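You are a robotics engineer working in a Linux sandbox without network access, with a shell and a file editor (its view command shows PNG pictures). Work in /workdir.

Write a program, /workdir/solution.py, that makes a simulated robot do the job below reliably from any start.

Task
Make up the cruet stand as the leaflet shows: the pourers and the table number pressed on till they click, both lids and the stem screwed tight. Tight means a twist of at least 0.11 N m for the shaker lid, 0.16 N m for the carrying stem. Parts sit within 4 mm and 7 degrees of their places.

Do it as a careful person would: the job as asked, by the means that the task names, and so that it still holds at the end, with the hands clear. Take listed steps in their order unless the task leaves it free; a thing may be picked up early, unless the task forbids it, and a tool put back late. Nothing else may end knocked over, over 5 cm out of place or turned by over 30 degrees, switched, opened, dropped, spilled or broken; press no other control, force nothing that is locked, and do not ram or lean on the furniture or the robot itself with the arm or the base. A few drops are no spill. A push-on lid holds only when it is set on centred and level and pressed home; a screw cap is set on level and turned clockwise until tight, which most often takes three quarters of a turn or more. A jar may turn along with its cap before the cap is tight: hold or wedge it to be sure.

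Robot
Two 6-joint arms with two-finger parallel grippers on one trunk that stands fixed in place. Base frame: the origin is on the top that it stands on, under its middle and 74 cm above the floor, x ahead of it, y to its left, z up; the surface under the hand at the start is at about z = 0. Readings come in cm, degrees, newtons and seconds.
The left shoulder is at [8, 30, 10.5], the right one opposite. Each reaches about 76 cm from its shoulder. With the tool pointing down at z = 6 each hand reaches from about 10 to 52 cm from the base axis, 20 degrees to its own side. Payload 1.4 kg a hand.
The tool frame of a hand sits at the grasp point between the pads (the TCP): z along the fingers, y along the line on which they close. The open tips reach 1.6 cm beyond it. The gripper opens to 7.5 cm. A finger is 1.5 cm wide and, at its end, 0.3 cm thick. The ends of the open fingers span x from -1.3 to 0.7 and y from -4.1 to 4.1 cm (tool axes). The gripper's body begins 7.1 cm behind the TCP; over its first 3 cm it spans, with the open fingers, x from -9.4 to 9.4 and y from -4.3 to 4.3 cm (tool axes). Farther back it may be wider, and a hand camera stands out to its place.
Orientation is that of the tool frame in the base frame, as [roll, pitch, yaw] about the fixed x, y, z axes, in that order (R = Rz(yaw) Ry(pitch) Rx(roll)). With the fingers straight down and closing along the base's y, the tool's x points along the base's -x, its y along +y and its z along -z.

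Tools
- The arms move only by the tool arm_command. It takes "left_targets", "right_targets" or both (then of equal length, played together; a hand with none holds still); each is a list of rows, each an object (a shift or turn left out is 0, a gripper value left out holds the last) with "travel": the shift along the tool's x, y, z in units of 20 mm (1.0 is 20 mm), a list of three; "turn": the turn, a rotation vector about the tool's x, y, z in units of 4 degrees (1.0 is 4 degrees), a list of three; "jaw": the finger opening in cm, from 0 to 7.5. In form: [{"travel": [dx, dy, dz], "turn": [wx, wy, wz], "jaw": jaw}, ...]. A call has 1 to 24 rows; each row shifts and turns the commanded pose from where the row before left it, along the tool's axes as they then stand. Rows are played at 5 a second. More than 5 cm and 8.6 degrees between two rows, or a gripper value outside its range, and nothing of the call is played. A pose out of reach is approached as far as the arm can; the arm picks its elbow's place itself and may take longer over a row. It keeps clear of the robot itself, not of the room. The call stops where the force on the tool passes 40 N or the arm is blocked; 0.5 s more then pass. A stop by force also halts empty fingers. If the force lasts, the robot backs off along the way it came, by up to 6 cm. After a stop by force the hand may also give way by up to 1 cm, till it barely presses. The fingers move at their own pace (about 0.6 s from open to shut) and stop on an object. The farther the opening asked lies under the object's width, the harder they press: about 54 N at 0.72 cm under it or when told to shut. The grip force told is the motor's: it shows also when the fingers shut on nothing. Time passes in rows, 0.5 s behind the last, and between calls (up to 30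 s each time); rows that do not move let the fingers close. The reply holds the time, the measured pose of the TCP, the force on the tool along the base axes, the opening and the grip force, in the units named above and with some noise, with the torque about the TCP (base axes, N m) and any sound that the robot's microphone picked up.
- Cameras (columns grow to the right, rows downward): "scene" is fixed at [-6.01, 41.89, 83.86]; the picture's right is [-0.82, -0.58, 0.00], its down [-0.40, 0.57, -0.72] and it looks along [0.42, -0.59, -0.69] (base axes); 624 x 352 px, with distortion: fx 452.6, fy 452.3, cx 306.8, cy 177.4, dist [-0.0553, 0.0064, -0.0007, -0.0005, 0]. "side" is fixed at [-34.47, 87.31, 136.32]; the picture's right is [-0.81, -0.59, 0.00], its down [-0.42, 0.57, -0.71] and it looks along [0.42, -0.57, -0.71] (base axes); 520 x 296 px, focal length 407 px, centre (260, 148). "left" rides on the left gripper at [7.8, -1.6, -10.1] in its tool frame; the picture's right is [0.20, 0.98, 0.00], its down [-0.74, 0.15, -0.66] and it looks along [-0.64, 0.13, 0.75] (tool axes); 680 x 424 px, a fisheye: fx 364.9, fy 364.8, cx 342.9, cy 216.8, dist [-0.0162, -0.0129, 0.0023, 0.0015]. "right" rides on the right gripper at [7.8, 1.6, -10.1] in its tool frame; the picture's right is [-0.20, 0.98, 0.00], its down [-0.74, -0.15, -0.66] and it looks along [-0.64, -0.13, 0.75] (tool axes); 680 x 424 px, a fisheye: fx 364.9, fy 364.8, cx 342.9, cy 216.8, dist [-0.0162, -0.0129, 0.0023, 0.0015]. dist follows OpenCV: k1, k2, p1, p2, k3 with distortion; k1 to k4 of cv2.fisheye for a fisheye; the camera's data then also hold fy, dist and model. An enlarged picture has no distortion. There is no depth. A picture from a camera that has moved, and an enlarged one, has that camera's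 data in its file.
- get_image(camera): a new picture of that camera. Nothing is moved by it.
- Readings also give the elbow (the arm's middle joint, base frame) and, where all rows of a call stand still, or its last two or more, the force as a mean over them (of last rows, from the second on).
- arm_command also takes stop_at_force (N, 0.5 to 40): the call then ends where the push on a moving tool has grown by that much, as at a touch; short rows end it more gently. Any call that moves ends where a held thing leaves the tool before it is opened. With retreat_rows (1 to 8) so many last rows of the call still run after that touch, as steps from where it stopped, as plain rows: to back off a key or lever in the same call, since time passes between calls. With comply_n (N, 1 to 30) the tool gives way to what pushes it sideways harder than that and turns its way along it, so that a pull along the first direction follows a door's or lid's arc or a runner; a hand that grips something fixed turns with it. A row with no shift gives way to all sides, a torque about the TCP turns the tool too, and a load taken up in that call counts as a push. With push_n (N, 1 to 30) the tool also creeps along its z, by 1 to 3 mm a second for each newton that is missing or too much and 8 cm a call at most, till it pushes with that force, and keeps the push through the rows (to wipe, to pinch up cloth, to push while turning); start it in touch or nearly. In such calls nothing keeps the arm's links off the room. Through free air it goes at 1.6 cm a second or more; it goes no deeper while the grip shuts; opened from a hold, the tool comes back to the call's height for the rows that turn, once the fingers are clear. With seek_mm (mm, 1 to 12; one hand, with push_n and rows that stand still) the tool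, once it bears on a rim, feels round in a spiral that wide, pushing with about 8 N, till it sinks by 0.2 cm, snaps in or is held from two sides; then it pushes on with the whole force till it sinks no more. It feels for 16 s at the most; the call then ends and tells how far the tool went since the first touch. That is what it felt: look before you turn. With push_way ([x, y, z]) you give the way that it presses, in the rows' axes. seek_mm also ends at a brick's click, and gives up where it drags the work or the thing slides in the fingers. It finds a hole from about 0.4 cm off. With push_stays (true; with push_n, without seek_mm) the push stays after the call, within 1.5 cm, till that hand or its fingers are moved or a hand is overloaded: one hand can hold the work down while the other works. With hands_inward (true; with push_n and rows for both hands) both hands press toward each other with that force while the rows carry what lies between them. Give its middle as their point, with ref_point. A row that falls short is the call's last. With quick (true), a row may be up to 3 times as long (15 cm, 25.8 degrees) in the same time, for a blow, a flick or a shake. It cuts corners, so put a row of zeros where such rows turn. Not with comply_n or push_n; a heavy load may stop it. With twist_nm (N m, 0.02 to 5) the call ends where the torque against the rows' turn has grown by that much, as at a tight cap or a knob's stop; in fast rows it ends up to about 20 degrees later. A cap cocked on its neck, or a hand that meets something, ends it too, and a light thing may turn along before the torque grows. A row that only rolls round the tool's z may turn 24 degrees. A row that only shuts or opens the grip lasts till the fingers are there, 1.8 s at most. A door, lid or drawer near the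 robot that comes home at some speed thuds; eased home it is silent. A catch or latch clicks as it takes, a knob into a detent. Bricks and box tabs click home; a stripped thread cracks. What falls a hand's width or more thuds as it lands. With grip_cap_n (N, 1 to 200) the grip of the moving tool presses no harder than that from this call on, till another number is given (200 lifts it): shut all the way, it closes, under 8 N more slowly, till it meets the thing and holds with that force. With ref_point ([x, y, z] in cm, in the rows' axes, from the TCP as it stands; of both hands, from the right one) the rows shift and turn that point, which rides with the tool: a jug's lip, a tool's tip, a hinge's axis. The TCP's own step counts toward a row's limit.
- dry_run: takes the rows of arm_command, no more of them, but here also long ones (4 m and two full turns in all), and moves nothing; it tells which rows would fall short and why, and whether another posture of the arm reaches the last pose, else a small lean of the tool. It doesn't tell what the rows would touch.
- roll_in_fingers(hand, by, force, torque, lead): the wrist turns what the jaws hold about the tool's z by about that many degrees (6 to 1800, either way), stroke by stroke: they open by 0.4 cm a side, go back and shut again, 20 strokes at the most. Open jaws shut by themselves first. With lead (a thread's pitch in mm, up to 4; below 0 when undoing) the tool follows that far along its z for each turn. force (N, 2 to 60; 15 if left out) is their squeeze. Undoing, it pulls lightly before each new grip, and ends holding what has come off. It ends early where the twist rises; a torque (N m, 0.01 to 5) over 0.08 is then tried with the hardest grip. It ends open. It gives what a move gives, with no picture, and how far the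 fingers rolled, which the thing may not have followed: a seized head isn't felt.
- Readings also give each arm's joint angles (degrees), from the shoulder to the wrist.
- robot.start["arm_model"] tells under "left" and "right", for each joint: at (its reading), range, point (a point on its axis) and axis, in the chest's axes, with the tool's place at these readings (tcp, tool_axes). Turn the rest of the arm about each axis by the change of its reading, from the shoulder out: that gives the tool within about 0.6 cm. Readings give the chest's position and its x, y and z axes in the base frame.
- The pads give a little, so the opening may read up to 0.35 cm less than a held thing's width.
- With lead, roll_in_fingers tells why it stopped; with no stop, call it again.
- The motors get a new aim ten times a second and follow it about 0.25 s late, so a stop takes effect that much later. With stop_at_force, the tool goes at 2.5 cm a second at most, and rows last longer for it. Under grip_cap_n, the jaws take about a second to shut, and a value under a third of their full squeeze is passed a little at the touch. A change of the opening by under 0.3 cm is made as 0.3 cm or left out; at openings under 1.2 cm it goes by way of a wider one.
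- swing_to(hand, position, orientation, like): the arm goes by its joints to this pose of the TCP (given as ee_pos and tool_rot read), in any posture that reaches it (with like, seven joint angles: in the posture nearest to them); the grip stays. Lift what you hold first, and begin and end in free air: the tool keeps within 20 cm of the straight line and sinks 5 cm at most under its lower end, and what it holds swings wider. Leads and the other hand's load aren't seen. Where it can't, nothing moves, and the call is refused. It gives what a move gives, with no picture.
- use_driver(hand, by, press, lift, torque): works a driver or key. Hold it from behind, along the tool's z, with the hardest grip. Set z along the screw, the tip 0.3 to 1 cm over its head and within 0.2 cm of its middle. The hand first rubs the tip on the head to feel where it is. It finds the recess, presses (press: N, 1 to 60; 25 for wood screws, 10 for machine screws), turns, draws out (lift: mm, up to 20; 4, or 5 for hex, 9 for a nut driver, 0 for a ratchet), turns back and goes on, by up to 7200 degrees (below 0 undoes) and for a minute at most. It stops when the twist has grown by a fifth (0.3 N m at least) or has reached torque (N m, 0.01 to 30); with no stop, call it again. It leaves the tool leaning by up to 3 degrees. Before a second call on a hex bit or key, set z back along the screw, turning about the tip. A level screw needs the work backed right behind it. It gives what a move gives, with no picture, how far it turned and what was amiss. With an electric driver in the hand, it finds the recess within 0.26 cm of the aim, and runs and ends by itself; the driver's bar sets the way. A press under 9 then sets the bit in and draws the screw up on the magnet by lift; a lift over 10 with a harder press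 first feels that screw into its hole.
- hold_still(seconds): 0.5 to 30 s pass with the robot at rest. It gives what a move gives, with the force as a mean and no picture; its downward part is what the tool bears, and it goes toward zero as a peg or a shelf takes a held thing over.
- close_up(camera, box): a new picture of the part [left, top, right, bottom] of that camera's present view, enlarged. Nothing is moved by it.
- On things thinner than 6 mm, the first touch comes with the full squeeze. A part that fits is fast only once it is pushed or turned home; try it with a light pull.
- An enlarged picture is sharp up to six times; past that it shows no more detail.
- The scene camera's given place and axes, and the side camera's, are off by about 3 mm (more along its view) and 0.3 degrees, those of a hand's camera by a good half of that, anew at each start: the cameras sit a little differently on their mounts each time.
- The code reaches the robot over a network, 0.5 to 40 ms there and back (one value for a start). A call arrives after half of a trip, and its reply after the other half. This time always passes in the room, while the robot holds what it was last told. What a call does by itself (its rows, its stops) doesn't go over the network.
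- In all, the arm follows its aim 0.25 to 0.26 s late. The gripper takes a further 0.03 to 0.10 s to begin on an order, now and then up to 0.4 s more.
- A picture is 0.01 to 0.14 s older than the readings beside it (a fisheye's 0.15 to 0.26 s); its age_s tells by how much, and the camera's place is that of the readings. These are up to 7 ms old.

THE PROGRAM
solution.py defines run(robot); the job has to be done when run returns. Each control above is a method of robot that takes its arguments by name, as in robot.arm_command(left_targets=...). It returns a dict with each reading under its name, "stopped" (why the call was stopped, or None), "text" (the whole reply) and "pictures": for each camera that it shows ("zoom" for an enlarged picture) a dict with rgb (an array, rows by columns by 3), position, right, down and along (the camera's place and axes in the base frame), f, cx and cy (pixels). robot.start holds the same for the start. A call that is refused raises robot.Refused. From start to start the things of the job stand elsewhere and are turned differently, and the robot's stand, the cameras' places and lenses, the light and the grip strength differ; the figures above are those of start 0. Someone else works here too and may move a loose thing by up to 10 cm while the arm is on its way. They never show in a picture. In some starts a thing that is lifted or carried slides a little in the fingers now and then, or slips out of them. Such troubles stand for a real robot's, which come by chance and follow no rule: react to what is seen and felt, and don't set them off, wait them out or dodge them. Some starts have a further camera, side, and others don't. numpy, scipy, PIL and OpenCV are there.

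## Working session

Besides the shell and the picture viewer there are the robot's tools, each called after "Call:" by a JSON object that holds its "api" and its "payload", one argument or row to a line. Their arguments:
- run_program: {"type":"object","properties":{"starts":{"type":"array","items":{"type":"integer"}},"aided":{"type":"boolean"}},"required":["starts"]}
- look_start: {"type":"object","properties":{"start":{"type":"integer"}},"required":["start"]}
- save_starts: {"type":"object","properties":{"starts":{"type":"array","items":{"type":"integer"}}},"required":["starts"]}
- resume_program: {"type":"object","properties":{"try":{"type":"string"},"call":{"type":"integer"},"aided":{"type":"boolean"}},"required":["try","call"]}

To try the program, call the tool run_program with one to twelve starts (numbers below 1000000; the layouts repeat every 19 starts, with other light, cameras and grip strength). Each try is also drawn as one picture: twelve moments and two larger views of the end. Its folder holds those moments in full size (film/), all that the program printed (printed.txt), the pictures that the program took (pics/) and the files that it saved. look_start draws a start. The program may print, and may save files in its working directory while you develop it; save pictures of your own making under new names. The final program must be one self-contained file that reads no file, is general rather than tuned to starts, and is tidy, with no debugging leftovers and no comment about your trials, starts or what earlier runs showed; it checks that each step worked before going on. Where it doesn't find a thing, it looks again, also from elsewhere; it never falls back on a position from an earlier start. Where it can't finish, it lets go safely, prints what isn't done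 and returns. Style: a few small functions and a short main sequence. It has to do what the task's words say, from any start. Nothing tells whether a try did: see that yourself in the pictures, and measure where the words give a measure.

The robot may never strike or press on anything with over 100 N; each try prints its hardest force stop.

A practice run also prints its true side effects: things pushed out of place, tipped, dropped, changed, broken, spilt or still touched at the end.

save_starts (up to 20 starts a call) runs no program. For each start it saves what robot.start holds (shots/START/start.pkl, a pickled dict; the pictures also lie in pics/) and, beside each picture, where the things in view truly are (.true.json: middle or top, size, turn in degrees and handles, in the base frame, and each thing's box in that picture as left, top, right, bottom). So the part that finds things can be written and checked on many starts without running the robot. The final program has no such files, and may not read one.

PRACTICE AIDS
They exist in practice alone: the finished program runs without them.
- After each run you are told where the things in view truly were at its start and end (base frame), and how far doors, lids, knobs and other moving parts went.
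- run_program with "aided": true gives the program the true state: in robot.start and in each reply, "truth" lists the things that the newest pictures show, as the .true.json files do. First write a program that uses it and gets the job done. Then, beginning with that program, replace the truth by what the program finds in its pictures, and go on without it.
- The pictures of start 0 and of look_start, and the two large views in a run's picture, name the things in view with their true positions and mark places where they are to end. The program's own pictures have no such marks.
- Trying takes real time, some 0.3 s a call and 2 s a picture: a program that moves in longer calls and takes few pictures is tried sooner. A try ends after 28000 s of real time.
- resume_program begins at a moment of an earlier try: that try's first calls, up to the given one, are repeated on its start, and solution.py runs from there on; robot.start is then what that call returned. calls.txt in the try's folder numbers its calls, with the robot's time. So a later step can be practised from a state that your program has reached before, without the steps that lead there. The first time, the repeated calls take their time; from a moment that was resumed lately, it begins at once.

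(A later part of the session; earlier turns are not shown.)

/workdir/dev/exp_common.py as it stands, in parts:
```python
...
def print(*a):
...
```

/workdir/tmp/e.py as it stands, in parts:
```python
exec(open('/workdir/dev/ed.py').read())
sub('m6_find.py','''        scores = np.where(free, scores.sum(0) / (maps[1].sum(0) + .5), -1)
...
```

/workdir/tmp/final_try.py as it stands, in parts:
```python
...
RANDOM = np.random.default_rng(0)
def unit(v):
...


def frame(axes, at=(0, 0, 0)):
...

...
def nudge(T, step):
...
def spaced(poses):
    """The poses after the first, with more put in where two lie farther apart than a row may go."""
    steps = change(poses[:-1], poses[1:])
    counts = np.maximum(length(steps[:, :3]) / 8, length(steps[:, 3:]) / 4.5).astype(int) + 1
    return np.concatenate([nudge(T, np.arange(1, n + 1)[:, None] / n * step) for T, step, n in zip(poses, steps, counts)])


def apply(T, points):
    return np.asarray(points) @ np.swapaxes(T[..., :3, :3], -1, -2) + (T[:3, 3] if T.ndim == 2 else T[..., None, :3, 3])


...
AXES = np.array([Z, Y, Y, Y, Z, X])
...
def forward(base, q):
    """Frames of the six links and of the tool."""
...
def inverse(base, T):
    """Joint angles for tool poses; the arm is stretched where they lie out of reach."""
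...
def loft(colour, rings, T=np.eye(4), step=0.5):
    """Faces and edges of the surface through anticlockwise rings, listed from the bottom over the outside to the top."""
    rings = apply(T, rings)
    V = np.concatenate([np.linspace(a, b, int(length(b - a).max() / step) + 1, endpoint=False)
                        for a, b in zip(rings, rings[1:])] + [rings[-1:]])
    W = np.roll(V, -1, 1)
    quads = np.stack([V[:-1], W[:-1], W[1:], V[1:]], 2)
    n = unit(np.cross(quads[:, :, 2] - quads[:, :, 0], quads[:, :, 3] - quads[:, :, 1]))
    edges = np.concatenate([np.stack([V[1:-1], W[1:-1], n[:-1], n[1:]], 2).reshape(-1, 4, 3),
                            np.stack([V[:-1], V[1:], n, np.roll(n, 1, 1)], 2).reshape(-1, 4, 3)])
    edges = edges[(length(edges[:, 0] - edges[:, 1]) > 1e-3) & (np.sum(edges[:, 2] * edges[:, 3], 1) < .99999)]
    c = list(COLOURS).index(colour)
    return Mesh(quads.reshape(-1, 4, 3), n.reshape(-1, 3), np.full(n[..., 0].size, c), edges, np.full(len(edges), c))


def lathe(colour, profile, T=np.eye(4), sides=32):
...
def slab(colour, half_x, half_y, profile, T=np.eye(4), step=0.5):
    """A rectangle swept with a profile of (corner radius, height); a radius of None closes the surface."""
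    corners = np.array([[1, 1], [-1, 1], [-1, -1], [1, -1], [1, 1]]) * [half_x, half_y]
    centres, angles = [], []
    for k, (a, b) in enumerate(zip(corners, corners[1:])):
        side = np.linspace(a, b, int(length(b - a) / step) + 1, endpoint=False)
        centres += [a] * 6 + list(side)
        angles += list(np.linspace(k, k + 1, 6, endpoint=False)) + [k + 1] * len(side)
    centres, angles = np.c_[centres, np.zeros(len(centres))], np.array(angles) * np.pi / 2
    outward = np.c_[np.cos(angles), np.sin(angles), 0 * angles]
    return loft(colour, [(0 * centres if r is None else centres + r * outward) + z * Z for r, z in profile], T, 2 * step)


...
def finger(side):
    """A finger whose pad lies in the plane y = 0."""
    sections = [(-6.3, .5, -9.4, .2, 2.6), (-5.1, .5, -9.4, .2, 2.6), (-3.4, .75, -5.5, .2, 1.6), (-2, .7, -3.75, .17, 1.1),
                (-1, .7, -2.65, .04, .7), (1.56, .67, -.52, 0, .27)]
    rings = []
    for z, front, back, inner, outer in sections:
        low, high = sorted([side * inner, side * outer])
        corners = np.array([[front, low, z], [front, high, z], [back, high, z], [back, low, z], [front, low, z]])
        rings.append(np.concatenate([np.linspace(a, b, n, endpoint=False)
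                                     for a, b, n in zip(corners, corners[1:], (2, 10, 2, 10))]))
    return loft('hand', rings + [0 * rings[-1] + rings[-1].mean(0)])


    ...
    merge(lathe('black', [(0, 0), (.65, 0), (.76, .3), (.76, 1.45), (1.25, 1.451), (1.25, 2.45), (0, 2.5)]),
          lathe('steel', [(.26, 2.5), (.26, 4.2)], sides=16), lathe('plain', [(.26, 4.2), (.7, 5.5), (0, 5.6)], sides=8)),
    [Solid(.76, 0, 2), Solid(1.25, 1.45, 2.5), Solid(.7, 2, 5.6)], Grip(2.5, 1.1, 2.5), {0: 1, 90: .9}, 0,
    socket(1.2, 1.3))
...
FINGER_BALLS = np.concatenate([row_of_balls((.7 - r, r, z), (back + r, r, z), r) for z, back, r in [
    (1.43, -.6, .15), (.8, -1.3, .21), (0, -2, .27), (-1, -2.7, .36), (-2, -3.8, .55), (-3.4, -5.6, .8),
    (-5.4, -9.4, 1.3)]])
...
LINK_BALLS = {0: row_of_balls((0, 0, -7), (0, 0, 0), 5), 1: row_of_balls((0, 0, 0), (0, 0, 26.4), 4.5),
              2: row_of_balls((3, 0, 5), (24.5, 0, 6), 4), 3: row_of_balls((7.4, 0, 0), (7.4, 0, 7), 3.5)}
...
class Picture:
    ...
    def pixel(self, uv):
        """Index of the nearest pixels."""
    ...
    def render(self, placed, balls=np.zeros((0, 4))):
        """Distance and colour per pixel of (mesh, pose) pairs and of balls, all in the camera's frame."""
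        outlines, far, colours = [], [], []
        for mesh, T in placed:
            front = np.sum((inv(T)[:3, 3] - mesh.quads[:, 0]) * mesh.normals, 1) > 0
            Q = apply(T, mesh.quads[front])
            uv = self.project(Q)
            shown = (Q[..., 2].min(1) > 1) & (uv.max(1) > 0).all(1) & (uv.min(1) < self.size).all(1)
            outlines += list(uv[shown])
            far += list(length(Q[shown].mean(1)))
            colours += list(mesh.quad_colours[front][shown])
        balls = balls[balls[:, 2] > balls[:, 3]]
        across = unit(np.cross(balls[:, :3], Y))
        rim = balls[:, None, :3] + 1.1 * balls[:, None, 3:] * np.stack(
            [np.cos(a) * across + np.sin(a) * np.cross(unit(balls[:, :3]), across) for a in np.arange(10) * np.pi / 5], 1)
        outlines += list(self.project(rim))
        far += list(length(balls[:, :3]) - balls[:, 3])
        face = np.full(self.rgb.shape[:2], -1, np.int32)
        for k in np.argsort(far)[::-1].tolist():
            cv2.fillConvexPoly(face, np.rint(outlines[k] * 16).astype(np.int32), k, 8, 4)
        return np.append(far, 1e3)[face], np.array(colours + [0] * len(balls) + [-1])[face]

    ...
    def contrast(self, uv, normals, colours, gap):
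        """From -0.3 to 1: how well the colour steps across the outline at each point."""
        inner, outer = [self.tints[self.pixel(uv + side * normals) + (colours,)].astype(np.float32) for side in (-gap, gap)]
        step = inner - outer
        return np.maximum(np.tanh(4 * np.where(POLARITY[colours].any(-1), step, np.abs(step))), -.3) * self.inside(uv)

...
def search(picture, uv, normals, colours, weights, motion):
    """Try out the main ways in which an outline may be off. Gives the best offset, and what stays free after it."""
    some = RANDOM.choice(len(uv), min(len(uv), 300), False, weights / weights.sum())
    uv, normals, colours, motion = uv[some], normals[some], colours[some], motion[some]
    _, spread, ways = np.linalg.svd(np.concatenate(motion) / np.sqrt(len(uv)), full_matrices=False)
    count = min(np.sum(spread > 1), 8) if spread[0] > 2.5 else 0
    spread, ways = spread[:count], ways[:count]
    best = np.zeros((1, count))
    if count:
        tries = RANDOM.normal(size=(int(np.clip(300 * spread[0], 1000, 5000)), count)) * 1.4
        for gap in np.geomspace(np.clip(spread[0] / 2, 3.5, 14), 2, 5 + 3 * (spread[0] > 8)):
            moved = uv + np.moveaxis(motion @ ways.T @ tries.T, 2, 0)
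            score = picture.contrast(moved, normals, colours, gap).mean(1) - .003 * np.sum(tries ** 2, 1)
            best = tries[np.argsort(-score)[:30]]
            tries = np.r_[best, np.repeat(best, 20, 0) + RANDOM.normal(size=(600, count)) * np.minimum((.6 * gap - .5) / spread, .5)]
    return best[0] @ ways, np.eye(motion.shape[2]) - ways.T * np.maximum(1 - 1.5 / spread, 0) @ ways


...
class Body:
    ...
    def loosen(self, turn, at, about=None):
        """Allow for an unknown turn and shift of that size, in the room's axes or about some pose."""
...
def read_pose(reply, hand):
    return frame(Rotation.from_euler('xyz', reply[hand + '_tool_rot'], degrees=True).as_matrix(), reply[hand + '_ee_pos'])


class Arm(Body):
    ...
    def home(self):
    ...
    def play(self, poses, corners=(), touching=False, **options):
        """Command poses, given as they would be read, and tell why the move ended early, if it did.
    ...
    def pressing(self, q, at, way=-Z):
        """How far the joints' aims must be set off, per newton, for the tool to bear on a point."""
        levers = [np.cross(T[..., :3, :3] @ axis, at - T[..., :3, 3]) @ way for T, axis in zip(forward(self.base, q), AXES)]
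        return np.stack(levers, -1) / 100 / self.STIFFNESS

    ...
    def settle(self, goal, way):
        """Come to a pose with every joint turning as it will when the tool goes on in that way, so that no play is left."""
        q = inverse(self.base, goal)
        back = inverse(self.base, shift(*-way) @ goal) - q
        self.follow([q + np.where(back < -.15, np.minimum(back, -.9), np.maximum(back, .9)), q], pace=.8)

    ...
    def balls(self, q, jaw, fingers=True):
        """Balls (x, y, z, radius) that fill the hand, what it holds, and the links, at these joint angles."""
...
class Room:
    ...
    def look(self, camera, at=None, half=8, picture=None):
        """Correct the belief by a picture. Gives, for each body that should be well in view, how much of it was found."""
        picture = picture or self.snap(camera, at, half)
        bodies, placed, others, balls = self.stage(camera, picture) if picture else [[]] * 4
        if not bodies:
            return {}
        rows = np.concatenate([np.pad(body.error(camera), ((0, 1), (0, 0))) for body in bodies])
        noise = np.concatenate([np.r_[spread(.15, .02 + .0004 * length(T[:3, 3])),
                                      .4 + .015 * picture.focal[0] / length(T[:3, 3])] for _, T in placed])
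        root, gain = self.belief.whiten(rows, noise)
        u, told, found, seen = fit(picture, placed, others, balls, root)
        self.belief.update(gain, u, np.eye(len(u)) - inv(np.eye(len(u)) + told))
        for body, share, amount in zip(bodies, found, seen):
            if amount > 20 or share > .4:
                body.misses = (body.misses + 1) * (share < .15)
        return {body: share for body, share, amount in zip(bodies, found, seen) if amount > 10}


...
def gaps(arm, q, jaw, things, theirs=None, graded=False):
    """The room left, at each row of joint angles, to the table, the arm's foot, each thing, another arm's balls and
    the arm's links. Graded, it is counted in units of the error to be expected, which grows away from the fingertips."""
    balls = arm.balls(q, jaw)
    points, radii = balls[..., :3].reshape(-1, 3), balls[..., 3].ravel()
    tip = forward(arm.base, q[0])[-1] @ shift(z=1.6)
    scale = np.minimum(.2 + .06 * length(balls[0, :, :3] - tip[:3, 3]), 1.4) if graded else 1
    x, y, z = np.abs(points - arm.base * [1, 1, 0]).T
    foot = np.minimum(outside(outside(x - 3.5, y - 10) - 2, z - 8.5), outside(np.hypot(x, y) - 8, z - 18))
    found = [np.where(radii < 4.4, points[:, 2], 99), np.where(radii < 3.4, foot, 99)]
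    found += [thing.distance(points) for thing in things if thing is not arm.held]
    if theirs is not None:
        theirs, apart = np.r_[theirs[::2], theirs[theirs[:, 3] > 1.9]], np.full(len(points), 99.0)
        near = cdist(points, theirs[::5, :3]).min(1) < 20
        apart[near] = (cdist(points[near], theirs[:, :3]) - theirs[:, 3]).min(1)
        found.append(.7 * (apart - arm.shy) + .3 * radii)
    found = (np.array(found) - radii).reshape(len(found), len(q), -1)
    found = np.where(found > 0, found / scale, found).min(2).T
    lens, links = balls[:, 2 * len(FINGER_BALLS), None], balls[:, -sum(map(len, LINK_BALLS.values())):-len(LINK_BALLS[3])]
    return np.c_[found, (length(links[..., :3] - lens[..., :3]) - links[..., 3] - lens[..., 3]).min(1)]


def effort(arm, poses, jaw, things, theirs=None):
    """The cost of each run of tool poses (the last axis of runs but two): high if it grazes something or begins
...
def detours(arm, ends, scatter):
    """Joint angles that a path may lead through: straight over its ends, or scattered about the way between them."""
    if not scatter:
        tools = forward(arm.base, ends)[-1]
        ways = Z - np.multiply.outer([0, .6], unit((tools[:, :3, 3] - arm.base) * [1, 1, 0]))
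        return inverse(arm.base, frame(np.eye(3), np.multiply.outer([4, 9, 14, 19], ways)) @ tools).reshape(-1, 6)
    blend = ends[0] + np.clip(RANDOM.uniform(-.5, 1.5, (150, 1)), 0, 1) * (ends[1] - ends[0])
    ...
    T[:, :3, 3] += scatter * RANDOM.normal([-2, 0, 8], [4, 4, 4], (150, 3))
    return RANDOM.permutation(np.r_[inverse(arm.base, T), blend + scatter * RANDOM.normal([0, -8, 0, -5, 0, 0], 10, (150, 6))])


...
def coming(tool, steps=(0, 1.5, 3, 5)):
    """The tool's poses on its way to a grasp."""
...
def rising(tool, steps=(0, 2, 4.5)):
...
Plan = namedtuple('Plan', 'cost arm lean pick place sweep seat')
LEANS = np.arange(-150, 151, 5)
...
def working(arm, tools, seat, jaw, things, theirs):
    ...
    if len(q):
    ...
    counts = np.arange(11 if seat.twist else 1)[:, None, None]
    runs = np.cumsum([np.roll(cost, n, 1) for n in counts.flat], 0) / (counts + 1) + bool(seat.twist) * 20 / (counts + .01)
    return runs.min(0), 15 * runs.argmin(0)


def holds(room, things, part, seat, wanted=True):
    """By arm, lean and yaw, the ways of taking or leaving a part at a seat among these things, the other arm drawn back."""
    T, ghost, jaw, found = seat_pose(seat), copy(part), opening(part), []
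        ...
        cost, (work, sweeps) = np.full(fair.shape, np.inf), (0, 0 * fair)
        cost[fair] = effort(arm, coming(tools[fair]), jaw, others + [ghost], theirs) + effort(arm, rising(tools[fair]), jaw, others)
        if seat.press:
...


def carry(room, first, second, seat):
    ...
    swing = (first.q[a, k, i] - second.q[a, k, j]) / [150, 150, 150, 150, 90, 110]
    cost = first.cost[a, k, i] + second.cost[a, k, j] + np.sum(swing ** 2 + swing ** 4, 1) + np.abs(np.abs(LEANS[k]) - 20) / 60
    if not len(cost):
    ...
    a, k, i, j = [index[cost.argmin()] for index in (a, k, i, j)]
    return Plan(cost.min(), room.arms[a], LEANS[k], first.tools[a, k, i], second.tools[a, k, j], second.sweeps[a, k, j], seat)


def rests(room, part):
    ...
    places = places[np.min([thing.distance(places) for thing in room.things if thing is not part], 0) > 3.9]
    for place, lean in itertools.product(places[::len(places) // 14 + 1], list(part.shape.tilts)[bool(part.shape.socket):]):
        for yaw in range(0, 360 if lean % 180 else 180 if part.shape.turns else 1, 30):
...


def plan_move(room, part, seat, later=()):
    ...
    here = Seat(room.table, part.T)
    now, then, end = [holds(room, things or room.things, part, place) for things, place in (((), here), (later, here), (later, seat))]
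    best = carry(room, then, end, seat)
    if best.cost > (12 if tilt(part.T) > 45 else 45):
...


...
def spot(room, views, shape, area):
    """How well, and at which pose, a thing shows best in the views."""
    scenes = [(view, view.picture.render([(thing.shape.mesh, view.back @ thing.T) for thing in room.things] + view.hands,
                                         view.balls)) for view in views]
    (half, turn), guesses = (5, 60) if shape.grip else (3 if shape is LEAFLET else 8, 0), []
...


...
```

```bash
cd /workdir; cat src/m7_hands.py src/m8_task.py
```

```text
# ---------------------------------------------------------------- picking and placing

COLLAR_GRIPPED = 2.22  # Jaws that read wider on a standing pourer have caught the socket under it too.


def nearest(part, T, local, like):
    """Of the tool poses that hold a part at pose T, however it is turned about its axis, the one most like another."""
    tools = T @ spin(Z, [0, 180] if part.shape.turns else np.arange(360)) @ local
    return tools[np.sum(tools[:, :3, :3] * like[:3, :3], (1, 2)).argmax()]


def grasp_on(part, plan, like):
    return nearest(part, part.T, grasps(part, plan.lean)[0, 0], like)


def seated(part, seat, slack=1):
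    off = inv(seat_pose(seat)) @ part.T
    return length(off[:3, 3]) < .4 * slack and tilt(off) < 6 * slack


def pictures(room, arm, at):
    """A point as seen by the working hand, the other hand and the fixed camera."""
    views = (arm.camera, None), (room.other(arm).camera, at), (room.scene, at)
    return [(camera, picture) for camera, point in views if (picture := room.snap(camera, point))]


def watch(room, thing, shots):
    """Correct the belief by pictures. Gives how much of a thing each of them shows."""
    looks = [room.look(camera, picture=picture) for camera, picture in shots]
    return [look[thing] for look in looks if thing in look] or [0]


def unsettle(room, thing, doubt):
    """Allow for a thing having slid on the table or in the fingers, and for the arm being off."""
    if thing.parent in room.things:
        thing.loosen(0, (.03, .03, 0))
        unsettle(room, thing.parent, doubt)
    elif thing.parent in room.arms:
        thing.loosen(doubt * np.array([.7, 7, 3 * bool(thing.shape.turns)]), doubt * np.array([.6, .05, .6]), thing.parent.T)
        thing.parent.drift(0, 1.3 * doubt)
    elif lying(thing.T):
        thing.loosen((doubt, doubt, 4 * doubt), (doubt, doubt, .1 * doubt))
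    else:
        thing.loosen((0, 0, 4 * doubt * bool(thing.shape.turns)), (doubt, doubt, 0))


def confirm(room, arm, thing, at=None):
    """Make sure that a thing is still about where it was, or as it was in the fingers.
    That it has moved is believed only where this explains the pictures clearly better."""
    shots = pictures(room, arm, middle(thing.shape, thing.T) if at is None else at)
    before, trials = room.belief.state(), []
    for doubt, order in (.2, shots), (1, shots), (1, shots[::-1]):
        room.belief.restore(before)
        unsettle(room, thing, doubt)
        shares = watch(room, thing, order)
        trials.append((np.mean(shares) - .07 * doubt, max(shares), room.belief.state()))
        DBG.log('  confirm', thing.name, doubt, np.round(shares, 2), DBG.err(thing))  # dbg
        if min(shares) > .3 and np.mean(shares) > .38:
            break
    _, best, after = max(trials, key=score)
    room.belief.restore(after if best > .22 else before)
    if best <= .22 and thing is not arm.held:
        raise Missing(thing)


def close_on(room, plan, part, like):
    """Bring the open hand round a part, looking on the way, and shut it."""
    arm = plan.arm
    travel(room, arm, coming(grasp_on(part, plan, like), [5])[0])
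    room.look(arm.camera)
    for _ in range(3):
        tool = grasp_on(part, plan, like)
        arm.settle(coming(tool, [3])[0], way_in(tool))
        if room.look(arm.camera).get(part, 1) < .2:
            confirm(room, arm, part)
        miss = change(arm.T, coming(grasp_on(part, plan, like), [3])[0])
        DBG.log('  hover', part.name, DBG.err(part), 'miss', miss, 'sd', np.sqrt(np.diag(part.doubt(arm))))  # dbg
        if length(miss[3:]) < .25:
            break
    shut(arm, part, grasp_on(part, plan, like))


def shut(arm, part, tool):
    arm.line(tool)
    arm.grip(0)
    DBG.log('  gripped', part.name, arm.jaw, arm.reply[arm.name + '_grasp_force'], DBG.err(part))  # dbg
    if not -.6 < arm.jaw - part.shape.grip.width < .1:
        let_go(arm, part)
        raise Missing(part)


def lift(room, arm, part):
    for thing in room.things:
        if thing.parent is part and thing.name == 'socket':
            thing.attach(room.table)
    part.attach(arm)
    arm.held = part
    part.loosen(2, .15)
    part.constrain(arm, lambda T: np.r_[apply(T, part.shape.grip.height * Z)[1], T[1, 2]], (.04, .015))
    arm.drift(3)
    arm.line(shift(z=3.5) @ arm.T)
    room.look(arm.camera)


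def inspect(room, part):
    """Go near a part that has toppled and see just how it lies."""
    cost, tools, *_ = holds(room, room.things, part, Seat(room.table, part.T))
    k = np.unravel_index(cost.argmin(), cost.shape)
    if cost[k] < np.inf:
        room.arms[k[0]].grip(7.5)
        travel(room, room.arms[k[0]], coming(tools[k], [5])[0], short=4)
    find_again(room, part)
    confirm(room, room.arms[k[0]], part)


def fetch(room, plan, part):
    """Take hold of a part, and lift it unless it already is where it is to be fastened."""
    arm, planned = plan.arm, part.T
    there = plan.seat.press and seated(part, plan.seat, 2.5)
    like = plan.place if there else plan.pick
    DBG.log('PLAN', part.name, '%.1f' % plan.cost, plan.arm.name, plan.lean, plan.sweep, plan.seat.on.name, *plan.seat.local[:3, 2:].T)  # dbg
    arm.grip(opening(part))
    travel(room, arm, coming(like, [5])[0], short=6)
    confirm(room, arm, part)
    if length(part.T[:3, 3] - planned[:3, 3]) > 1.5:
        raise Trouble(f'the {part.name} has moved')
    close_on(room, plan, part, like)
    if there:
        return
    if part.shape is POURER and not lying(part.T) and arm.jaw > COLLAR_GRIPPED:
        arm.grip(opening(part))
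        shut(arm, part, shift(z=.25) @ arm.T)
    lift(room, arm, part)


def align(room, plan, part):
    """Hold a part just over its seat, watched by the other hand."""
    arm, helper, seat = plan.arm, room.other(plan.arm), plan.seat

    def aim(height):
        return nearest(part, seat_pose(seat, seat.depth + height), inv(part.local), plan.place)

    travel(room, arm, aim(2.5), short=5)
    if seat.on is room.table:
        return travel(room, arm, aim(1))
    mouth = seat_pose(seat, seat.depth)
    busy = [aim(1), *turned(aim(0), mouth, np.linspace(0, plan.sweep, 4))]
    with suppress(Trouble):
        travel(room, helper, viewpoint(room, helper, mouth[:3, 3] + Z, busy), may_ask=False)
    room.look(helper.camera)
    confirm(room, arm, seat.on, mouth[:3, 3])
    travel(room, arm, aim(2.5))
    confirm(room, arm, part, mouth[:3, 3] + 2 * Z)
    for _ in range(4):
        arm.settle(aim(.7), -Z)
        shares = watch(room, part, pictures(room, arm, mouth[:3, 3] + Z))
        if max(shares) < .3 or min(shares) < .12:
            confirm(room, arm, part, mouth[:3, 3] + Z)
        off = inv(seat_pose(seat, seat.depth)) @ part.T
        DBG.log('  align', part.name, DBG.err(part), '|', DBG.err(seat.on), 'off', off[:3, 3], 'tilt %.1f' % tilt(off), 'sd', np.sqrt(np.diag(part.doubt(seat.on))))  # dbg
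        if length(off[:2, 3]) < .08 and tilt(off) < 1.5 and length(change(arm.T, aim(.7))[:3]) < 2.5:
            break


def turned(tool, axis, angle):
    """A tool's pose after a clockwise turn about the plumb line through a pose."""
    return shift(*axis[:3, 3]) @ spin(Z, -angle) @ shift(*-axis[:3, 3]) @ tool


def set_down(arm, part, seat):
    """Lower a part into its seat till it bears."""
    def height():
        return part.T[2, 3] - seat_pose(seat)[2, 3]

    arm.heard = ''
    arm.line(shift(z=-height()) @ arm.T, pace=.3, press=0)
    arm.line(arm.T, pivot=part.T, press=4)
    DBG.log('  down', part.name, '%.2f' % height(), DBG.err(part), arm.reply[arm.name + '_force'])  # dbg
    if seat.depth and not -.45 < height() < seat.depth / 2 + .27:
        arm.line(arm.T, press=0)
        arm.line(shift(z=seat.depth + 1.5 - height()) @ arm.T)
        arm.drift(0, .5)
        raise Trouble(f'the {part.name} did not go into its place')
    arm.held = None
    part.attach(seat.on)
    part.loosen((1.5, 1.5, 0), .15)
    if seat.press:
        part.constrain(seat.on, lambda T: np.r_[T[:2, 3] - seat.local[:2, 3], T[:2, 2]], (.08, .08, .03, .03))


def let_go(arm, part):
    arm.line(arm.T, press=0)
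    arm.grip(opening(part))
    arm.line(coming(arm.T, [5])[0], pace=1)


# ---------------------------------------------------------------- fastening

def click(plan, part):
    """Press a part on, harder and harder, till it is heard to click."""
    arm = plan.arm
    for force in range(8, 37, 4):
        if 'snap' not in arm.heard:
            arm.line(arm.T, pivot=part.T, press=force)
            DBG.show('pushed %d' % force, arm, part, plan.seat.on)  # dbg
    if 'snap' not in arm.heard:
        raise Trouble(f'the {part.name} did not click')


def stroke(plan, part, angle):
    """Turn a part under a light press. Tells whether the twist stopped the hand."""
    arm = plan.arm
    arm.line(arm.T, pivot=part.T, press=10)
    stopped = arm.line(turned(arm.T, part.T, angle), turn=angle / 18, pivot=part.T, press=10, twist_nm=.3)
    DBG.show('turned %s' % stopped, arm, part, plan.seat.on)  # dbg
    return 'torque' in (stopped or '')


def wedged_stroke(plan, part):
    """Turn a lid while its shaker is jammed against the floor and the side of its ring. Gives the mean twist."""
    arm, seat, twists = plan.arm, plan.seat, []
    inwards = unit((seat.on.parent.T[:3, 3] - part.T[:3, 3]) * [1, 1, 0])
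    for angle in 0, *[plan.sweep / 4] * 4:
        arm.line(turned(arm.T, part.T, angle), pivot=part.T, press=seat.press, way=inwards / 3.2 - Z)
        twists.append(arm.reply[arm.name + '_moment'][2])
    DBG.show('wedged %s' % twists, arm, part, seat.on)  # dbg
    return np.mean(twists[1:])


def regrip(room, plan, part):
    """Open the fingers, turn them back round a part and shut them again."""
    arm = plan.arm
    arm.line(arm.T, press=0)
    arm.grip(part.shape.grip.width + 1.2)
    back = heading((grasp_on(part, plan, plan.place) @ inv(arm.T))[:3, 0])
    arm.line(turned(arm.T, part.T, -back), turn=7.5, pivot=part.T)
    part.loosen(0, (0, 0, .05))
    if part.shape is LID:
        part.parent.loosen(0, (.08, .08, 0))
    room.look(arm.camera)
    shut(arm, part, grasp_on(part, plan, plan.place))


def screw(room, plan, part):
    """Turn a part clockwise, stroke by stroke, till it has met the seat's twist again and again."""
    met = 0
    for gone in range(0, plan.seat.thread + 720, plan.sweep):
        if part.shape is not LID:
            met = (met + .5) * stroke(plan, part, 30 if met else plan.sweep)
        elif gone + plan.sweep > plan.seat.thread - 40:
            met += min(plan.sweep, 45) / 75 * (wedged_stroke(plan, part) > plan.seat.twist)
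        else:
            stroke(plan, part, plan.sweep)
        if met >= 1:
            return
        regrip(room, plan, part)
    raise Trouble(f'the {part.name} did not get tight')
# ---------------------------------------------------------------- the job

def steps(things):
    """The parts and their seats, in the leaflet's order."""
    stand, stem = things['stand'], things['stem']

    def in_ring(colour):
        return Seat(stand, shift(*RINGS[colour][:2], .9), 1.6)

    yield stem, Seat(stand, shift(*STUD, 1.45), 1.15, press=12, twist=.3, thread=1450)
    yield things['oil cruet'], in_ring('yellow')
    yield things['vinegar cruet'], in_ring('red')
    for pourer, below in ('first pourer', 'oil cruet'), ('second pourer', 'vinegar cruet'):
        yield things[pourer], Seat(things[below], shift(z=9.15), 1.45, press=24)
    yield things['salt shaker'], in_ring('white')
    yield things['pepper shaker'], in_ring('black')
    for lid, below in ('first lid', 'salt shaker'), ('second lid', 'pepper shaker'):
        yield things[lid], Seat(things[below], shift(z=4.95), 1.1, press=25, twist=.11, thread=540)
    yield things['toothpick holder'], in_ring('green')
    yield things['table number'], Seat(stem, shift(z=13.1), 1.2, press=24)


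def attempt(room, plan, part):
    """Bring a part that is in the fingers to its seat, fasten it and let go. Tells whether it sits there."""
    arm, seat = plan.arm, plan.seat
    if arm.held:
        align(room, plan, part)
        set_down(arm, part, seat)
    try:
        if seat.twist:
            screw(room, plan, part)
        elif seat.press:
            click(plan, part)
    finally:
        if arm.jaw < part.shape.grip.width + .5:
            let_go(arm, part)
    if not seat.press:
        part.loosen((1, 1, 0), .15)
        confirm(room, arm, part)
    DBG.show('done', arm, part, seat.on)  # dbg
    return seated(part, seat, 2) if seat.twist else bool(seat.press) or seated(part, seat)


def take_stock(room, part):
    """Look for whatever has gone missing, and for a part that has not shown yet."""
    for thing in sorted(room.things, key=lambda thing: len(thing.chain())):
        if thing.misses > 1 and (thing.shape.grip or thing.shape is STAND) and thing.parent not in room.arms:
            find_again(room, thing)
    if part not in room.things:
        find_again(room, part)
    if part not in room.things:
        raise Trouble('it was not found')


def mount(room, part, seat, later=()):
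    """Get a part fast on its seat, trying again after whatever goes wrong. Gives the reason if it can't be done.
    If its turn only comes later, it is at most moved to a handier place."""
    plan, reason = None, 'it does not stay in its place'
    for arm in room.arms:
        arm.shy, arm.mishaps = 0, []
    for _ in range(3 if later else 9):
        try:
            take_stock(room, part)
            if not (plan and plan.arm.held):
                if tilt(part.T) > 45:
                    inspect(room, part)
                plan = plan_move(room, part, seat, later)
                if later and (plan.seat.on is not room.table or plan.cost > 70):
                    return None
                fetch(room, plan, part)
            if attempt(room, plan, part) and plan.seat is seat:
                return part.put(seat.on, seat.local, .2, (.02, .02, .03) if seat.press else (.09, .09, .02))
            if later:
                return None
        except (Trouble, room.robot.Refused) as trouble:
            reason = str(trouble)
            for arm in room.arms:
                arm.mishaps.append(arm.T)
            DBG.trouble(room, trouble)  # dbg
    if plan and plan.arm.held:
        put_back(room, plan, part)
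    return reason


def put_back(room, plan, part):
    """Lay a part that is still in the fingers down where it was taken from."""
    for _ in range(3):
        if plan.arm.held:
            with suppress(Trouble, room.robot.Refused):
                attempt(room, plan._replace(place=plan.pick, seat=Seat(room.table, plan.pick @ part.local)), part)


def lay_out(room, things):
    """While the stand is bare, move the parts that lie where they could hardly be taken later."""
    future = {name: copy(thing) for name, thing in things.items()}
    for part, seat in steps(future):
        if tilt(part.T) > 45:
            mount(room, things[part.name], seat, list(future.values()))
        part.parent, part.local = seat.on, seat.local


def make_up(room):
    """Do the leaflet's steps, and tell of each that can't be done."""
    things = survey(room)
    lay_out(room, things)
    for part, seat in steps(things):
        if any(arm.held for arm in room.arms):
            reason = 'a hand is not free'
        elif things['stand'] not in seat.on.chain():
            reason = f'the {seat.on.name} is not on the stand'
        else:
            reason = mount(room, part, seat)
        if reason:
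            print(f'Not done: the {part.name} ({reason})')
    DBG.things = things  # dbg


def run(robot):
    robot = DBG.wrap(robot)  # dbg
    room = Room(robot)
    try:
        make_up(room)
    except (Trouble, robot.Refused) as trouble:
        print(f'Not done: the whole cruet stand ({trouble})')
    for arm in room.arms:
        with suppress(Trouble, robot.Refused):
            travel(room, arm, arm.home)
    DBG.final(room)  # dbg
```

```bash
cd /workdir; cat > final.py <<'EOF'
import re, glob, sys
parts = []
for f in sorted(glob.glob('/workdir/src/m[1-9]_*.py')):
    text = ''.join(l for l in open(f) if not l.rstrip().endswith('# dbg'))
    parts.append(text.strip('\n') + '\n')
text = '\n\n'.join(parts)
assert 'DBG' not in text and 'dbg' not in text
open(sys.argv[1] if len(sys.argv) > 1 else '/workdir/solution.py', 'w').write(text)
print(len(text.splitlines()), 'lines; longest', max(map(len, text.splitlines())))
EOF
python3 final.py tmp/final_try.py; python3 -m py_compile tmp/final_try.py; python3 -m pyflakes tmp/final_try.py 2>&1 | head; awk 'length > 120 {print FILENAME": "FNR": "length}' src/m*.py
```

```text
1637 lines; longest 134
python3.13: No module named pyflakes
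src/m1_geo.py: 80: 122
src/m2_shapes.py: 24: 121
src/m2_shapes.py: 58: 121
src/m2_shapes.py: 83: 124
src/m2_shapes.py: 118: 122
src/m3_see.py: 59: 122
src/m3_see.py: 113: 124
src/m3_see.py: 151: 133
src/m4_world.py: 118: 122
src/m4_world.py: 232: 124
src/m4_world.py: 250: 124
src/m4_world.py: 321: 122
src/m5_plan.py: 5: 121
src/m5_plan.py: 21: 122
src/m5_plan.py: 50: 127
src/m5_plan.py: 190: 123
src/m5_plan.py: 195: 124
src/m5_plan.py: 204: 132
src/m5_plan.py: 215: 127
src/m5_plan.py: 219: 126
src/m5_plan.py: 226: 124
src/m5_plan.py: 235: 134
src/m6_find.py: 95: 121
src/m6_find.py: 108: 121
src/m7_hands.py: 39: 125
src/m7_hands.py: 121: 142
src/m7_hands.py: 160: 171
```

```bash
cd /workdir/runs; grep -n -E "^\[(87[0-9]|88[0-9]|89[0-9]|90[0-5])\|" 022_start95/log.txt | cut -c1-260 | head -50; ls 022_start95 | head -20; sed -n 880,892p 022_start95/calls.txt | cut -c1-300
```

```text
660:[870|1432] look 375 right |u|=4.0 stand:0.41/192 first_tray:0.89/68 second_tray:0.75/54 leaflet:0.80/25 oil_cruet:0.67/37 vinegar_cruet:0.33/36 toothpick_holder:0.37/35 pepper_shaker:0.51/16 stem:0.76/90 first_pourer:0.03/3 salt_shaker:0.72/21 first_lid:0.
661:[870|1432] look 376 left |u|=2.9 stand:0.37/190 first_tray:0.47/19 leaflet:0.66/6 oil_cruet:0.49/32 vinegar_cruet:0.19/26 toothpick_holder:0.50/44 pepper_shaker:0.41/8 stem:0.61/38 salt_shaker:0.65/24 first_lid:0.43/63 second_lid:0.70/21 f:0.59/27 f:0.43/6
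662:[870|1432] look 377 scene |u|=2.5 stand:0.49/86 oil_cruet:0.44/35 toothpick_holder:0.00/7 stem:0.67/52 first_pourer:0.90/53 f:0.38/11
663:[870|1432]   confirm toothpick holder 0.2 [0.37 0.5 ] [0.73 0.7  0.04] tilt 1/0
664:[870|1432]   ## done [0.9, -0.9, -1.0] [0.0, 0.0, 0.02] z 8.55 4.86 [34.2, -22.8, 4.2] -124 0 | [38.2, -22.6, 1.3] -89 0 | [0.73 0.7  0.04] tilt 1/0
665:[873|1439] look 378 left |u|=4.3 stand:0.40/84 first_tray:0.75/39 second_tray:0.80/80 leaflet:0.63/42 oil_cruet:0.70/22 vinegar_cruet:0.25/13 toothpick_holder:0.48/10 stem:0.64/50 first_pourer:0.68/15 salt_shaker:0.61/13 first_lid:0.50/28 second_pourer:0.0
666:[874|1439] look 379 right |u|=4.8 stand:0.32/132 first_tray:0.90/67 second_tray:0.54/63 leaflet:0.79/24 oil_cruet:0.79/6 toothpick_holder:0.43/30 pepper_shaker:0.00/7 stem:0.50/33 salt_shaker:0.54/18 first_lid:0.65/35 second_lid:0.79/14 f:0.65/67 f:0.72/68
667:[875|1439] look 380 scene |u|=1.4 stand:0.65/21 first_tray:0.93/22 second_tray:0.70/81 leaflet:0.87/46 oil_cruet:0.70/9 stem:0.91/5 first_pourer:0.87/17 f:0.50/12
668:[875|1439] located table number 0.89/0.00 [0.5  0.04 0.  ] tilt 105/105 axis 150 -121.0
669:[878|1439] look 381 right |u|=4.8 stand:0.31/130 first_tray:0.91/67 second_tray:0.55/63 leaflet:0.84/24 oil_cruet:0.87/5 toothpick_holder:0.48/30 pepper_shaker:0.00/7 stem:0.54/33 salt_shaker:0.50/18 first_lid:0.61/35 second_lid:0.80/13 table_number:0.76/3
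670:[878|1439] look 382 left |u|=3.1 stand:0.45/34 first_tray:0.34/20 second_tray:0.43/12 table_number:0.63/71 f:0.32/9 f:0.72/29 f:0.65/36
671:[878|1439] look 383 scene |u|=2.3 second_tray:0.68/10 table_number:0.80/56 f:0.63/21 f:0.22/7
672:[878|1439]   confirm table number 0.2 [0.76 0.63 0.8 ] [0.47 0.16 0.02] tilt 105/105
673:[878|1439] PLAN table number 9.8 right 75 0 stem [0. 0. 1.] [ 0.   0.  13.1]
674:[884|1479] look 384 right |u|=3.2 second_tray:0.87/147 table_number:0.61/54 f:0.57/9 f:0.71/47 f:0.82/67 f:0.81/68
675:[884|1479] look 385 left |u|=3.2 stand:0.47/76 first_tray:0.78/6 second_tray:0.55/13 table_number:0.65/71 f:0.12/7 f:0.36/36 f:0.81/22
676:[884|1479] look 386 scene |u|=3.0 second_tray:0.68/10 table_number:0.61/25 f:0.59/21 f:0.27/17 f:0.32/9
677:[884|1479]   confirm table number 0.2 [0.61 0.65 0.61] [ 0.49  0.13 -0.  ] tilt 105/105
678:[886|1482] look 387 right |u|=3.7 second_tray:0.68/87 table_number:0.61/57 f:0.75/67 f:0.76/68
679:[887|1484]   call r {} pos [18.02, -14.85, 7.15] F [-1.0, 0.3, 0.6] M [-0.05, 0.01, -0.02] {'right hand out of reach, approached as far as the arm can': 'row 2 (row 2: the arm would meet the other arm; short by 0.5 cm and 0.0 degrees)'}
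680:[887|1484] TROUBLE the right arm was stopped: out of reach
681:[893|1499] look 388 left |u|=2.2 second_tray:0.87/45 f:0.62/66 f:0.61/66
682:[894|1499] look 389 right |u|=2.8 stand:0.38/133 first_tray:0.90/102 second_tray:0.81/86 leaflet:0.86/12 vinegar_cruet:0.56/11 pepper_shaker:0.43/12 salt_shaker:0.65/18 first_lid:0.78/14 second_pourer:0.50/5 second_lid:0.52/28 f:0.56/67 f:0.70/68
683:[895|1499] look 390 scene |u|=1.6 stand:0.62/40 first_tray:0.93/9 second_tray:0.64/150 leaflet:0.88/46 oil_cruet:0.72/15 vinegar_cruet:0.45/4 stem:0.71/33 first_pourer:0.88/17 f:0.73/17
684:[895|1499] located table number 0.74/0.00 [0.37 0.21 0.  ] tilt 105/105 axis 150 -121.0
685:[897|1499] look 391 right |u|=2.4 stand:0.36/143 first_tray:0.91/103 second_tray:0.82/86 leaflet:0.91/12 vinegar_cruet:0.58/11 pepper_shaker:0.40/10 salt_shaker:0.70/18 first_lid:0.75/14 second_pourer:0.44/5 second_lid:0.59/28 table_number:0.70/56 f:0.57/6
686:[897|1499] look 392 scene |u|=2.1 second_tray:0.65/31 table_number:0.48/44 f:0.40/41
687:[897|1499]   confirm table number 0.2 [0.7  0.48] [0.41 0.18 0.02] tilt 103/105
688:[897|1499] PLAN table number 13.8 right 85 0 stem [0. 0. 1.] [ 0.   0.  13.1]
689:[900|1513] look 393 right |u|=2.6 stand:0.39/134 first_tray:0.90/102 second_tray:0.81/88 leaflet:0.87/12 vinegar_cruet:0.73/14 pepper_shaker:0.42/11 salt_shaker:0.73/9 first_lid:0.70/10 second_pourer:0.56/21 second_lid:0.59/32 table_number:0.70/56 f:0.59/6
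690:[900|1513] look 394 scene |u|=2.0 second_tray:0.66/31 table_number:0.53/45 f:0.46/35
691:[900|1513]   confirm table number 0.2 [0.7  0.53] [0.41 0.18 0.02] tilt 102/105
692:[903|1521] look 395 right |u|=3.0 second_tray:0.65/82 table_number:0.67/59 f:0.78/67 f:0.79/68
693:[905|1523] look 396 right |u|=3.0 second_tray:0.63/70 table_number:0.73/62 f:0.77/67 f:0.77/68
694:[905|1523]   hover table number [ 0.42  0.17 -0.  ] tilt 103/105 miss [-0.02  0.72  0.66  0.14 -0.18 -0.01] sd [0.27 0.91 0.81 0.1  0.03 0.05]
calls.txt
film
film.png
log.txt
p001.pkl
p002.pkl
p003.pkl
p004.pkl
p005.pkl
p006.pkl
p007.pkl
p008.pkl
p009.pkl
p010.pkl
p011.pkl
p012.pkl
p013.pkl
p014.pkl
p015.pkl
p016.pkl
880 1473.5 s arm_command
881 1478.9 s arm_command
882 1478.9 s get_image
883 1479.0 s close_up
884 1479.1 s close_up
885 1482.4 s arm_command
886 1482.4 s get_image
887 1483.6 s arm_command
888 1485.0 s arm_command
889 1490.4 s arm_command
890 1491.5 s arm_command
891 1497.7 s arm_command
892 1499.3 s arm_command
```

```bash
cd /workdir; cat dev/ed.py; python3 final.py tmp/before.py; cat > tmp/wrap.py <<'EOF'
exec(open('/workdir/dev/ed.py').read())
import os
os.chdir('/workdir/src')
def rep(f, a, b):
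    s = open(f).read()
    assert s.count(a) == 1, (f, a, s.count(a))
    open(f, 'w').write(s.replace(a, b))
rep('m1_geo.py', """    return np.concatenate([nudge(T, np.arange(1, n + 1)[:, None] / n * step) for T, step, n in zip(poses, steps, counts)])""",
"""    return np.concatenate([nudge(T, np.arange(1, n + 1)[:, None] / n * step)
                           for T, step, n in zip(poses, steps, counts)])""")
rep('m2_shapes.py', '''"""Faces and edges of the surface through anticlockwise rings, listed from the bottom over the outside to the top."""''',
 '''"""Faces and edges of the surface through anticlockwise rings, listed from the bottom by the outside to the top."""''')
rep('m2_shapes.py', """    return loft(colour, [(0 * centres if r is None else centres + r * outward) + z * Z for r, z in profile], T, 2 * step)""",
"""    return loft(colour, [(0 * centres if r is None else centres + r * outward) + z * Z for r, z in profile],
                T, 2 * step)""")
rep('m2_shapes.py', """    sections = [(-6.3, .5, -9.4, .2, 2.6), (-5.1, .5, -9.4, .2, 2.6), (-3.4, .75, -5.5, .2, 1.6), (-2, .7, -3.75, .17, 1.1),
                (-1, .7, -2.65, .04, .7), (1.56, .67, -.52, 0, .27)]""",
"""    sections = [(-6.3, .5, -9.4, .2, 2.6), (-5.1, .5, -9.4, .2, 2.6), (-3.4, .75, -5.5, .2, 1.6),
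                (-2, .7, -3.75, .17, 1.1), (-1, .7, -2.65, .04, .7), (1.56, .67, -.52, 0, .27)]""")
rep('m2_shapes.py', """          lathe('steel', [(.26, 2.5), (.26, 4.2)], sides=16), lathe('plain', [(.26, 4.2), (.7, 5.5), (0, 5.6)], sides=8)),""",
"""          lathe('steel', [(.26, 2.5), (.26, 4.2)], sides=16),
          lathe('plain', [(.26, 4.2), (.7, 5.5), (0, 5.6)], sides=8)),""")
rep('m3_see.py', """            [np.cos(a) * across + np.sin(a) * np.cross(unit(balls[:, :3]), across) for a in np.arange(10) * np.pi / 5], 1)""",
"""            [np.cos(a) * across + np.sin(a) * np.cross(unit(balls[:, :3]), across)
             for a in np.arange(10) * np.pi / 5], 1)""")
rep('m3_see.py', """        inner, outer = [self.tints[self.pixel(uv + side * normals) + (colours,)].astype(np.float32) for side in (-gap, gap)]""",
"""        inner, outer = [self.tints[self.pixel(uv + side * normals) + (colours,)].astype(np.float32)
                        for side in (-gap, gap)]""")
rep('m3_see.py', """            tries = np.r_[best, np.repeat(best, 20, 0) + RANDOM.normal(size=(600, count)) * np.minimum((.6 * gap - .5) / spread, .5)]""",
"""            jitter = RANDOM.normal(size=(600, count)) * np.minimum((.6 * gap - .5) / spread, .5)
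            tries = np.r_[best, np.repeat(best, 20, 0) + jitter]""")
rep('m4_world.py', """    return frame(Rotation.from_euler('xyz', reply[hand + '_tool_rot'], degrees=True).as_matrix(), reply[hand + '_ee_pos'])""",
"""    axes = Rotation.from_euler('xyz', reply[hand + '_tool_rot'], degrees=True).as_matrix()
    return frame(axes, reply[hand + '_ee_pos'])""")
rep('m4_world.py', """        levers = [np.cross(T[..., :3, :3] @ axis, at - T[..., :3, 3]) @ way for T, axis in zip(forward(self.base, q), AXES)]""",
"""        levers = [np.cross(T[..., :3, :3] @ axis, at - T[..., :3, 3]) @ way
                  for T, axis in zip(forward(self.base, q), AXES)]""")
rep('m4_world.py', '''"""Come to a pose with every joint turning as it will when the tool goes on in that way, so that no play is left."""''',
'''"""Come to a pose with every joint turning as it will when the tool goes on that way, which leaves no play."""''')
rep('m4_world.py', '''"""Correct the belief by a picture. Gives, for each body that should be well in view, how much of it was found."""''',
'''"""Correct the belief by a picture. Gives, for each body that should be in view, how much of it was found."""''')
rep('m5_plan.py', '''    the arm's links. Graded, it is counted in units of the error to be expected, which grows away from the fingertips."""''',
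'''    the arm's links. Graded, it is counted in units of the likely error, which grows away from the fingertips."""''')
rep('m5_plan.py', """    lens, links = balls[:, 2 * len(FINGER_BALLS), None], balls[:, -sum(map(len, LINK_BALLS.values())):-len(LINK_BALLS[3])]""",
"""    lens = balls[:, 2 * len(FINGER_BALLS), None]
    links = balls[:, -sum(map(len, LINK_BALLS.values())):-len(LINK_BALLS[3])]""")
rep('m5_plan.py', """    return RANDOM.permutation(np.r_[inverse(arm.base, T), blend + scatter * RANDOM.normal([0, -8, 0, -5, 0, 0], 10, (150, 6))])""",
"""    bent = blend + scatter * RANDOM.normal([0, -8, 0, -5, 0, 0], 10, (150, 6))
    return RANDOM.permutation(np.r_[inverse(arm.base, T), bent])""")
rep('m5_plan.py', """    runs = np.cumsum([np.roll(cost, n, 1) for n in counts.flat], 0) / (counts + 1) + bool(seat.twist) * 20 / (counts + .01)""",
"""    runs = np.cumsum([np.roll(cost, n, 1) for n in counts.flat], 0) / (counts + 1)
    runs += bool(seat.twist) * 20 / (counts + .01)""")
rep('m5_plan.py', '''"""By arm, lean and yaw, the ways of taking or leaving a part at a seat among these things, the other arm drawn back."""''',
'''"""By arm, lean and yaw, the ways to take or leave a part at a seat among these things, the other arm at home."""''')
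rep('m5_plan.py', """        cost[fair] = effort(arm, coming(tools[fair]), jaw, others + [ghost], theirs) + effort(arm, rising(tools[fair]), jaw, others)""",
"""        cost[fair] = (effort(arm, coming(tools[fair]), jaw, others + [ghost], theirs)
                      + effort(arm, rising(tools[fair]), jaw, others))""")
rep('m5_plan.py', """    cost = first.cost[a, k, i] + second.cost[a, k, j] + np.sum(swing ** 2 + swing ** 4, 1) + np.abs(np.abs(LEANS[k]) - 20) / 60""",
"""    cost = (first.cost[a, k, i] + second.cost[a, k, j] + np.sum(swing ** 2 + swing ** 4, 1)
            + np.abs(np.abs(LEANS[k]) - 20) / 60)""")
rep('m5_plan.py', """    return Plan(cost.min(), room.arms[a], LEANS[k], first.tools[a, k, i], second.tools[a, k, j], second.sweeps[a, k, j], seat)""",
"""    return Plan(cost.min(), room.arms[a], LEANS[k], first.tools[a, k, i], second.tools[a, k, j],
                second.sweeps[a, k, j], seat)""")
rep('m5_plan.py', """    for place, lean in itertools.product(places[::len(places) // 14 + 1], list(part.shape.tilts)[bool(part.shape.socket):]):""",
"""    leans = list(part.shape.tilts)[bool(part.shape.socket):]
    for place, lean in itertools.product(places[::len(places) // 14 + 1], leans):""")
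rep('m5_plan.py', """    now, then, end = [holds(room, things or room.things, part, place) for things, place in (((), here), (later, here), (later, seat))]""",
"""    now, then, end = [holds(room, things or room.things, part, place)
                      for things, place in (((), here), (later, here), (later, seat))]""")
rep('m6_find.py', """    scenes = [(view, view.picture.render([(thing.shape.mesh, view.back @ thing.T) for thing in room.things] + view.hands,
                                         view.balls)) for view in views]""",
"""    known = [(thing.shape.mesh, thing.T) for thing in room.things]
    scenes = [(view, view.picture.render([(mesh, view.back @ T) for mesh, T in known] + view.hands, view.balls))
              for view in views]""")
rep('m7_hands.py', """        thing.loosen(doubt * np.array([.7, 7, 3 * bool(thing.shape.turns)]), doubt * np.array([.6, .05, .6]), thing.parent.T)""",
"""        thing.loosen(doubt * np.array([.7, 7, 3 * bool(thing.shape.turns)]), doubt * np.array([.6, .05, .6]),
                     thing.parent.T)""")
rep('m1_geo.py', """    return np.asarray(points) @ np.swapaxes(T[..., :3, :3], -1, -2) + (T[:3, 3] if T.ndim == 2 else T[..., None, :3, 3])""",
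"""    return np.asarray(points) @ np.swapaxes(T[..., :3, :3], -1, -2) + (T[:3, 3] if T.ndim == 2 else T[..., None, :3, 3])""")
EOF
python3 tmp/wrap.py; python3 final.py tmp/final_try.py; awk 'length > 120 {print FILENAME": "FNR": "length": "$0}' tmp/final_try.py
```

```text
def sub(f,*pairs):
    s=open('/workdir/src/'+f).read()
    for a,b in zip(pairs[::2],pairs[1::2]):
        assert s.count(a)==1,(f,a,s.count(a)); s=s.replace(a,b)
    open('/workdir/src/'+f,'w').write(s)
def func(f,name,new):
    """replace a top-level function"""
    import re
    s=open('/workdir/src/'+f).read()
    m=re.search(r'^def %s\(.*?(?=^\S|\Z)'%name,s,re.S|re.M); m=re.search(r'^def %s\(.*?\n(?=\n\n\S|\n*\Z)'%name,s,re.S|re.M); assert m,name
    open('/workdir/src/'+f,'w').write(s[:m.start()]+new.strip('\n')+'\n'+s[m.end():] if new else s[:m.start()]+s[m.end():].lstrip('\n'))
1637 lines; longest 134
1655 lines; longest 121
tmp/final_try.py: 1180: 121:             maps = .1 * maps + .9 * maximum_filter(maps.reshape(-1, len(side), len(side)), (1, 5, 5)).reshape(maps.shape)
```

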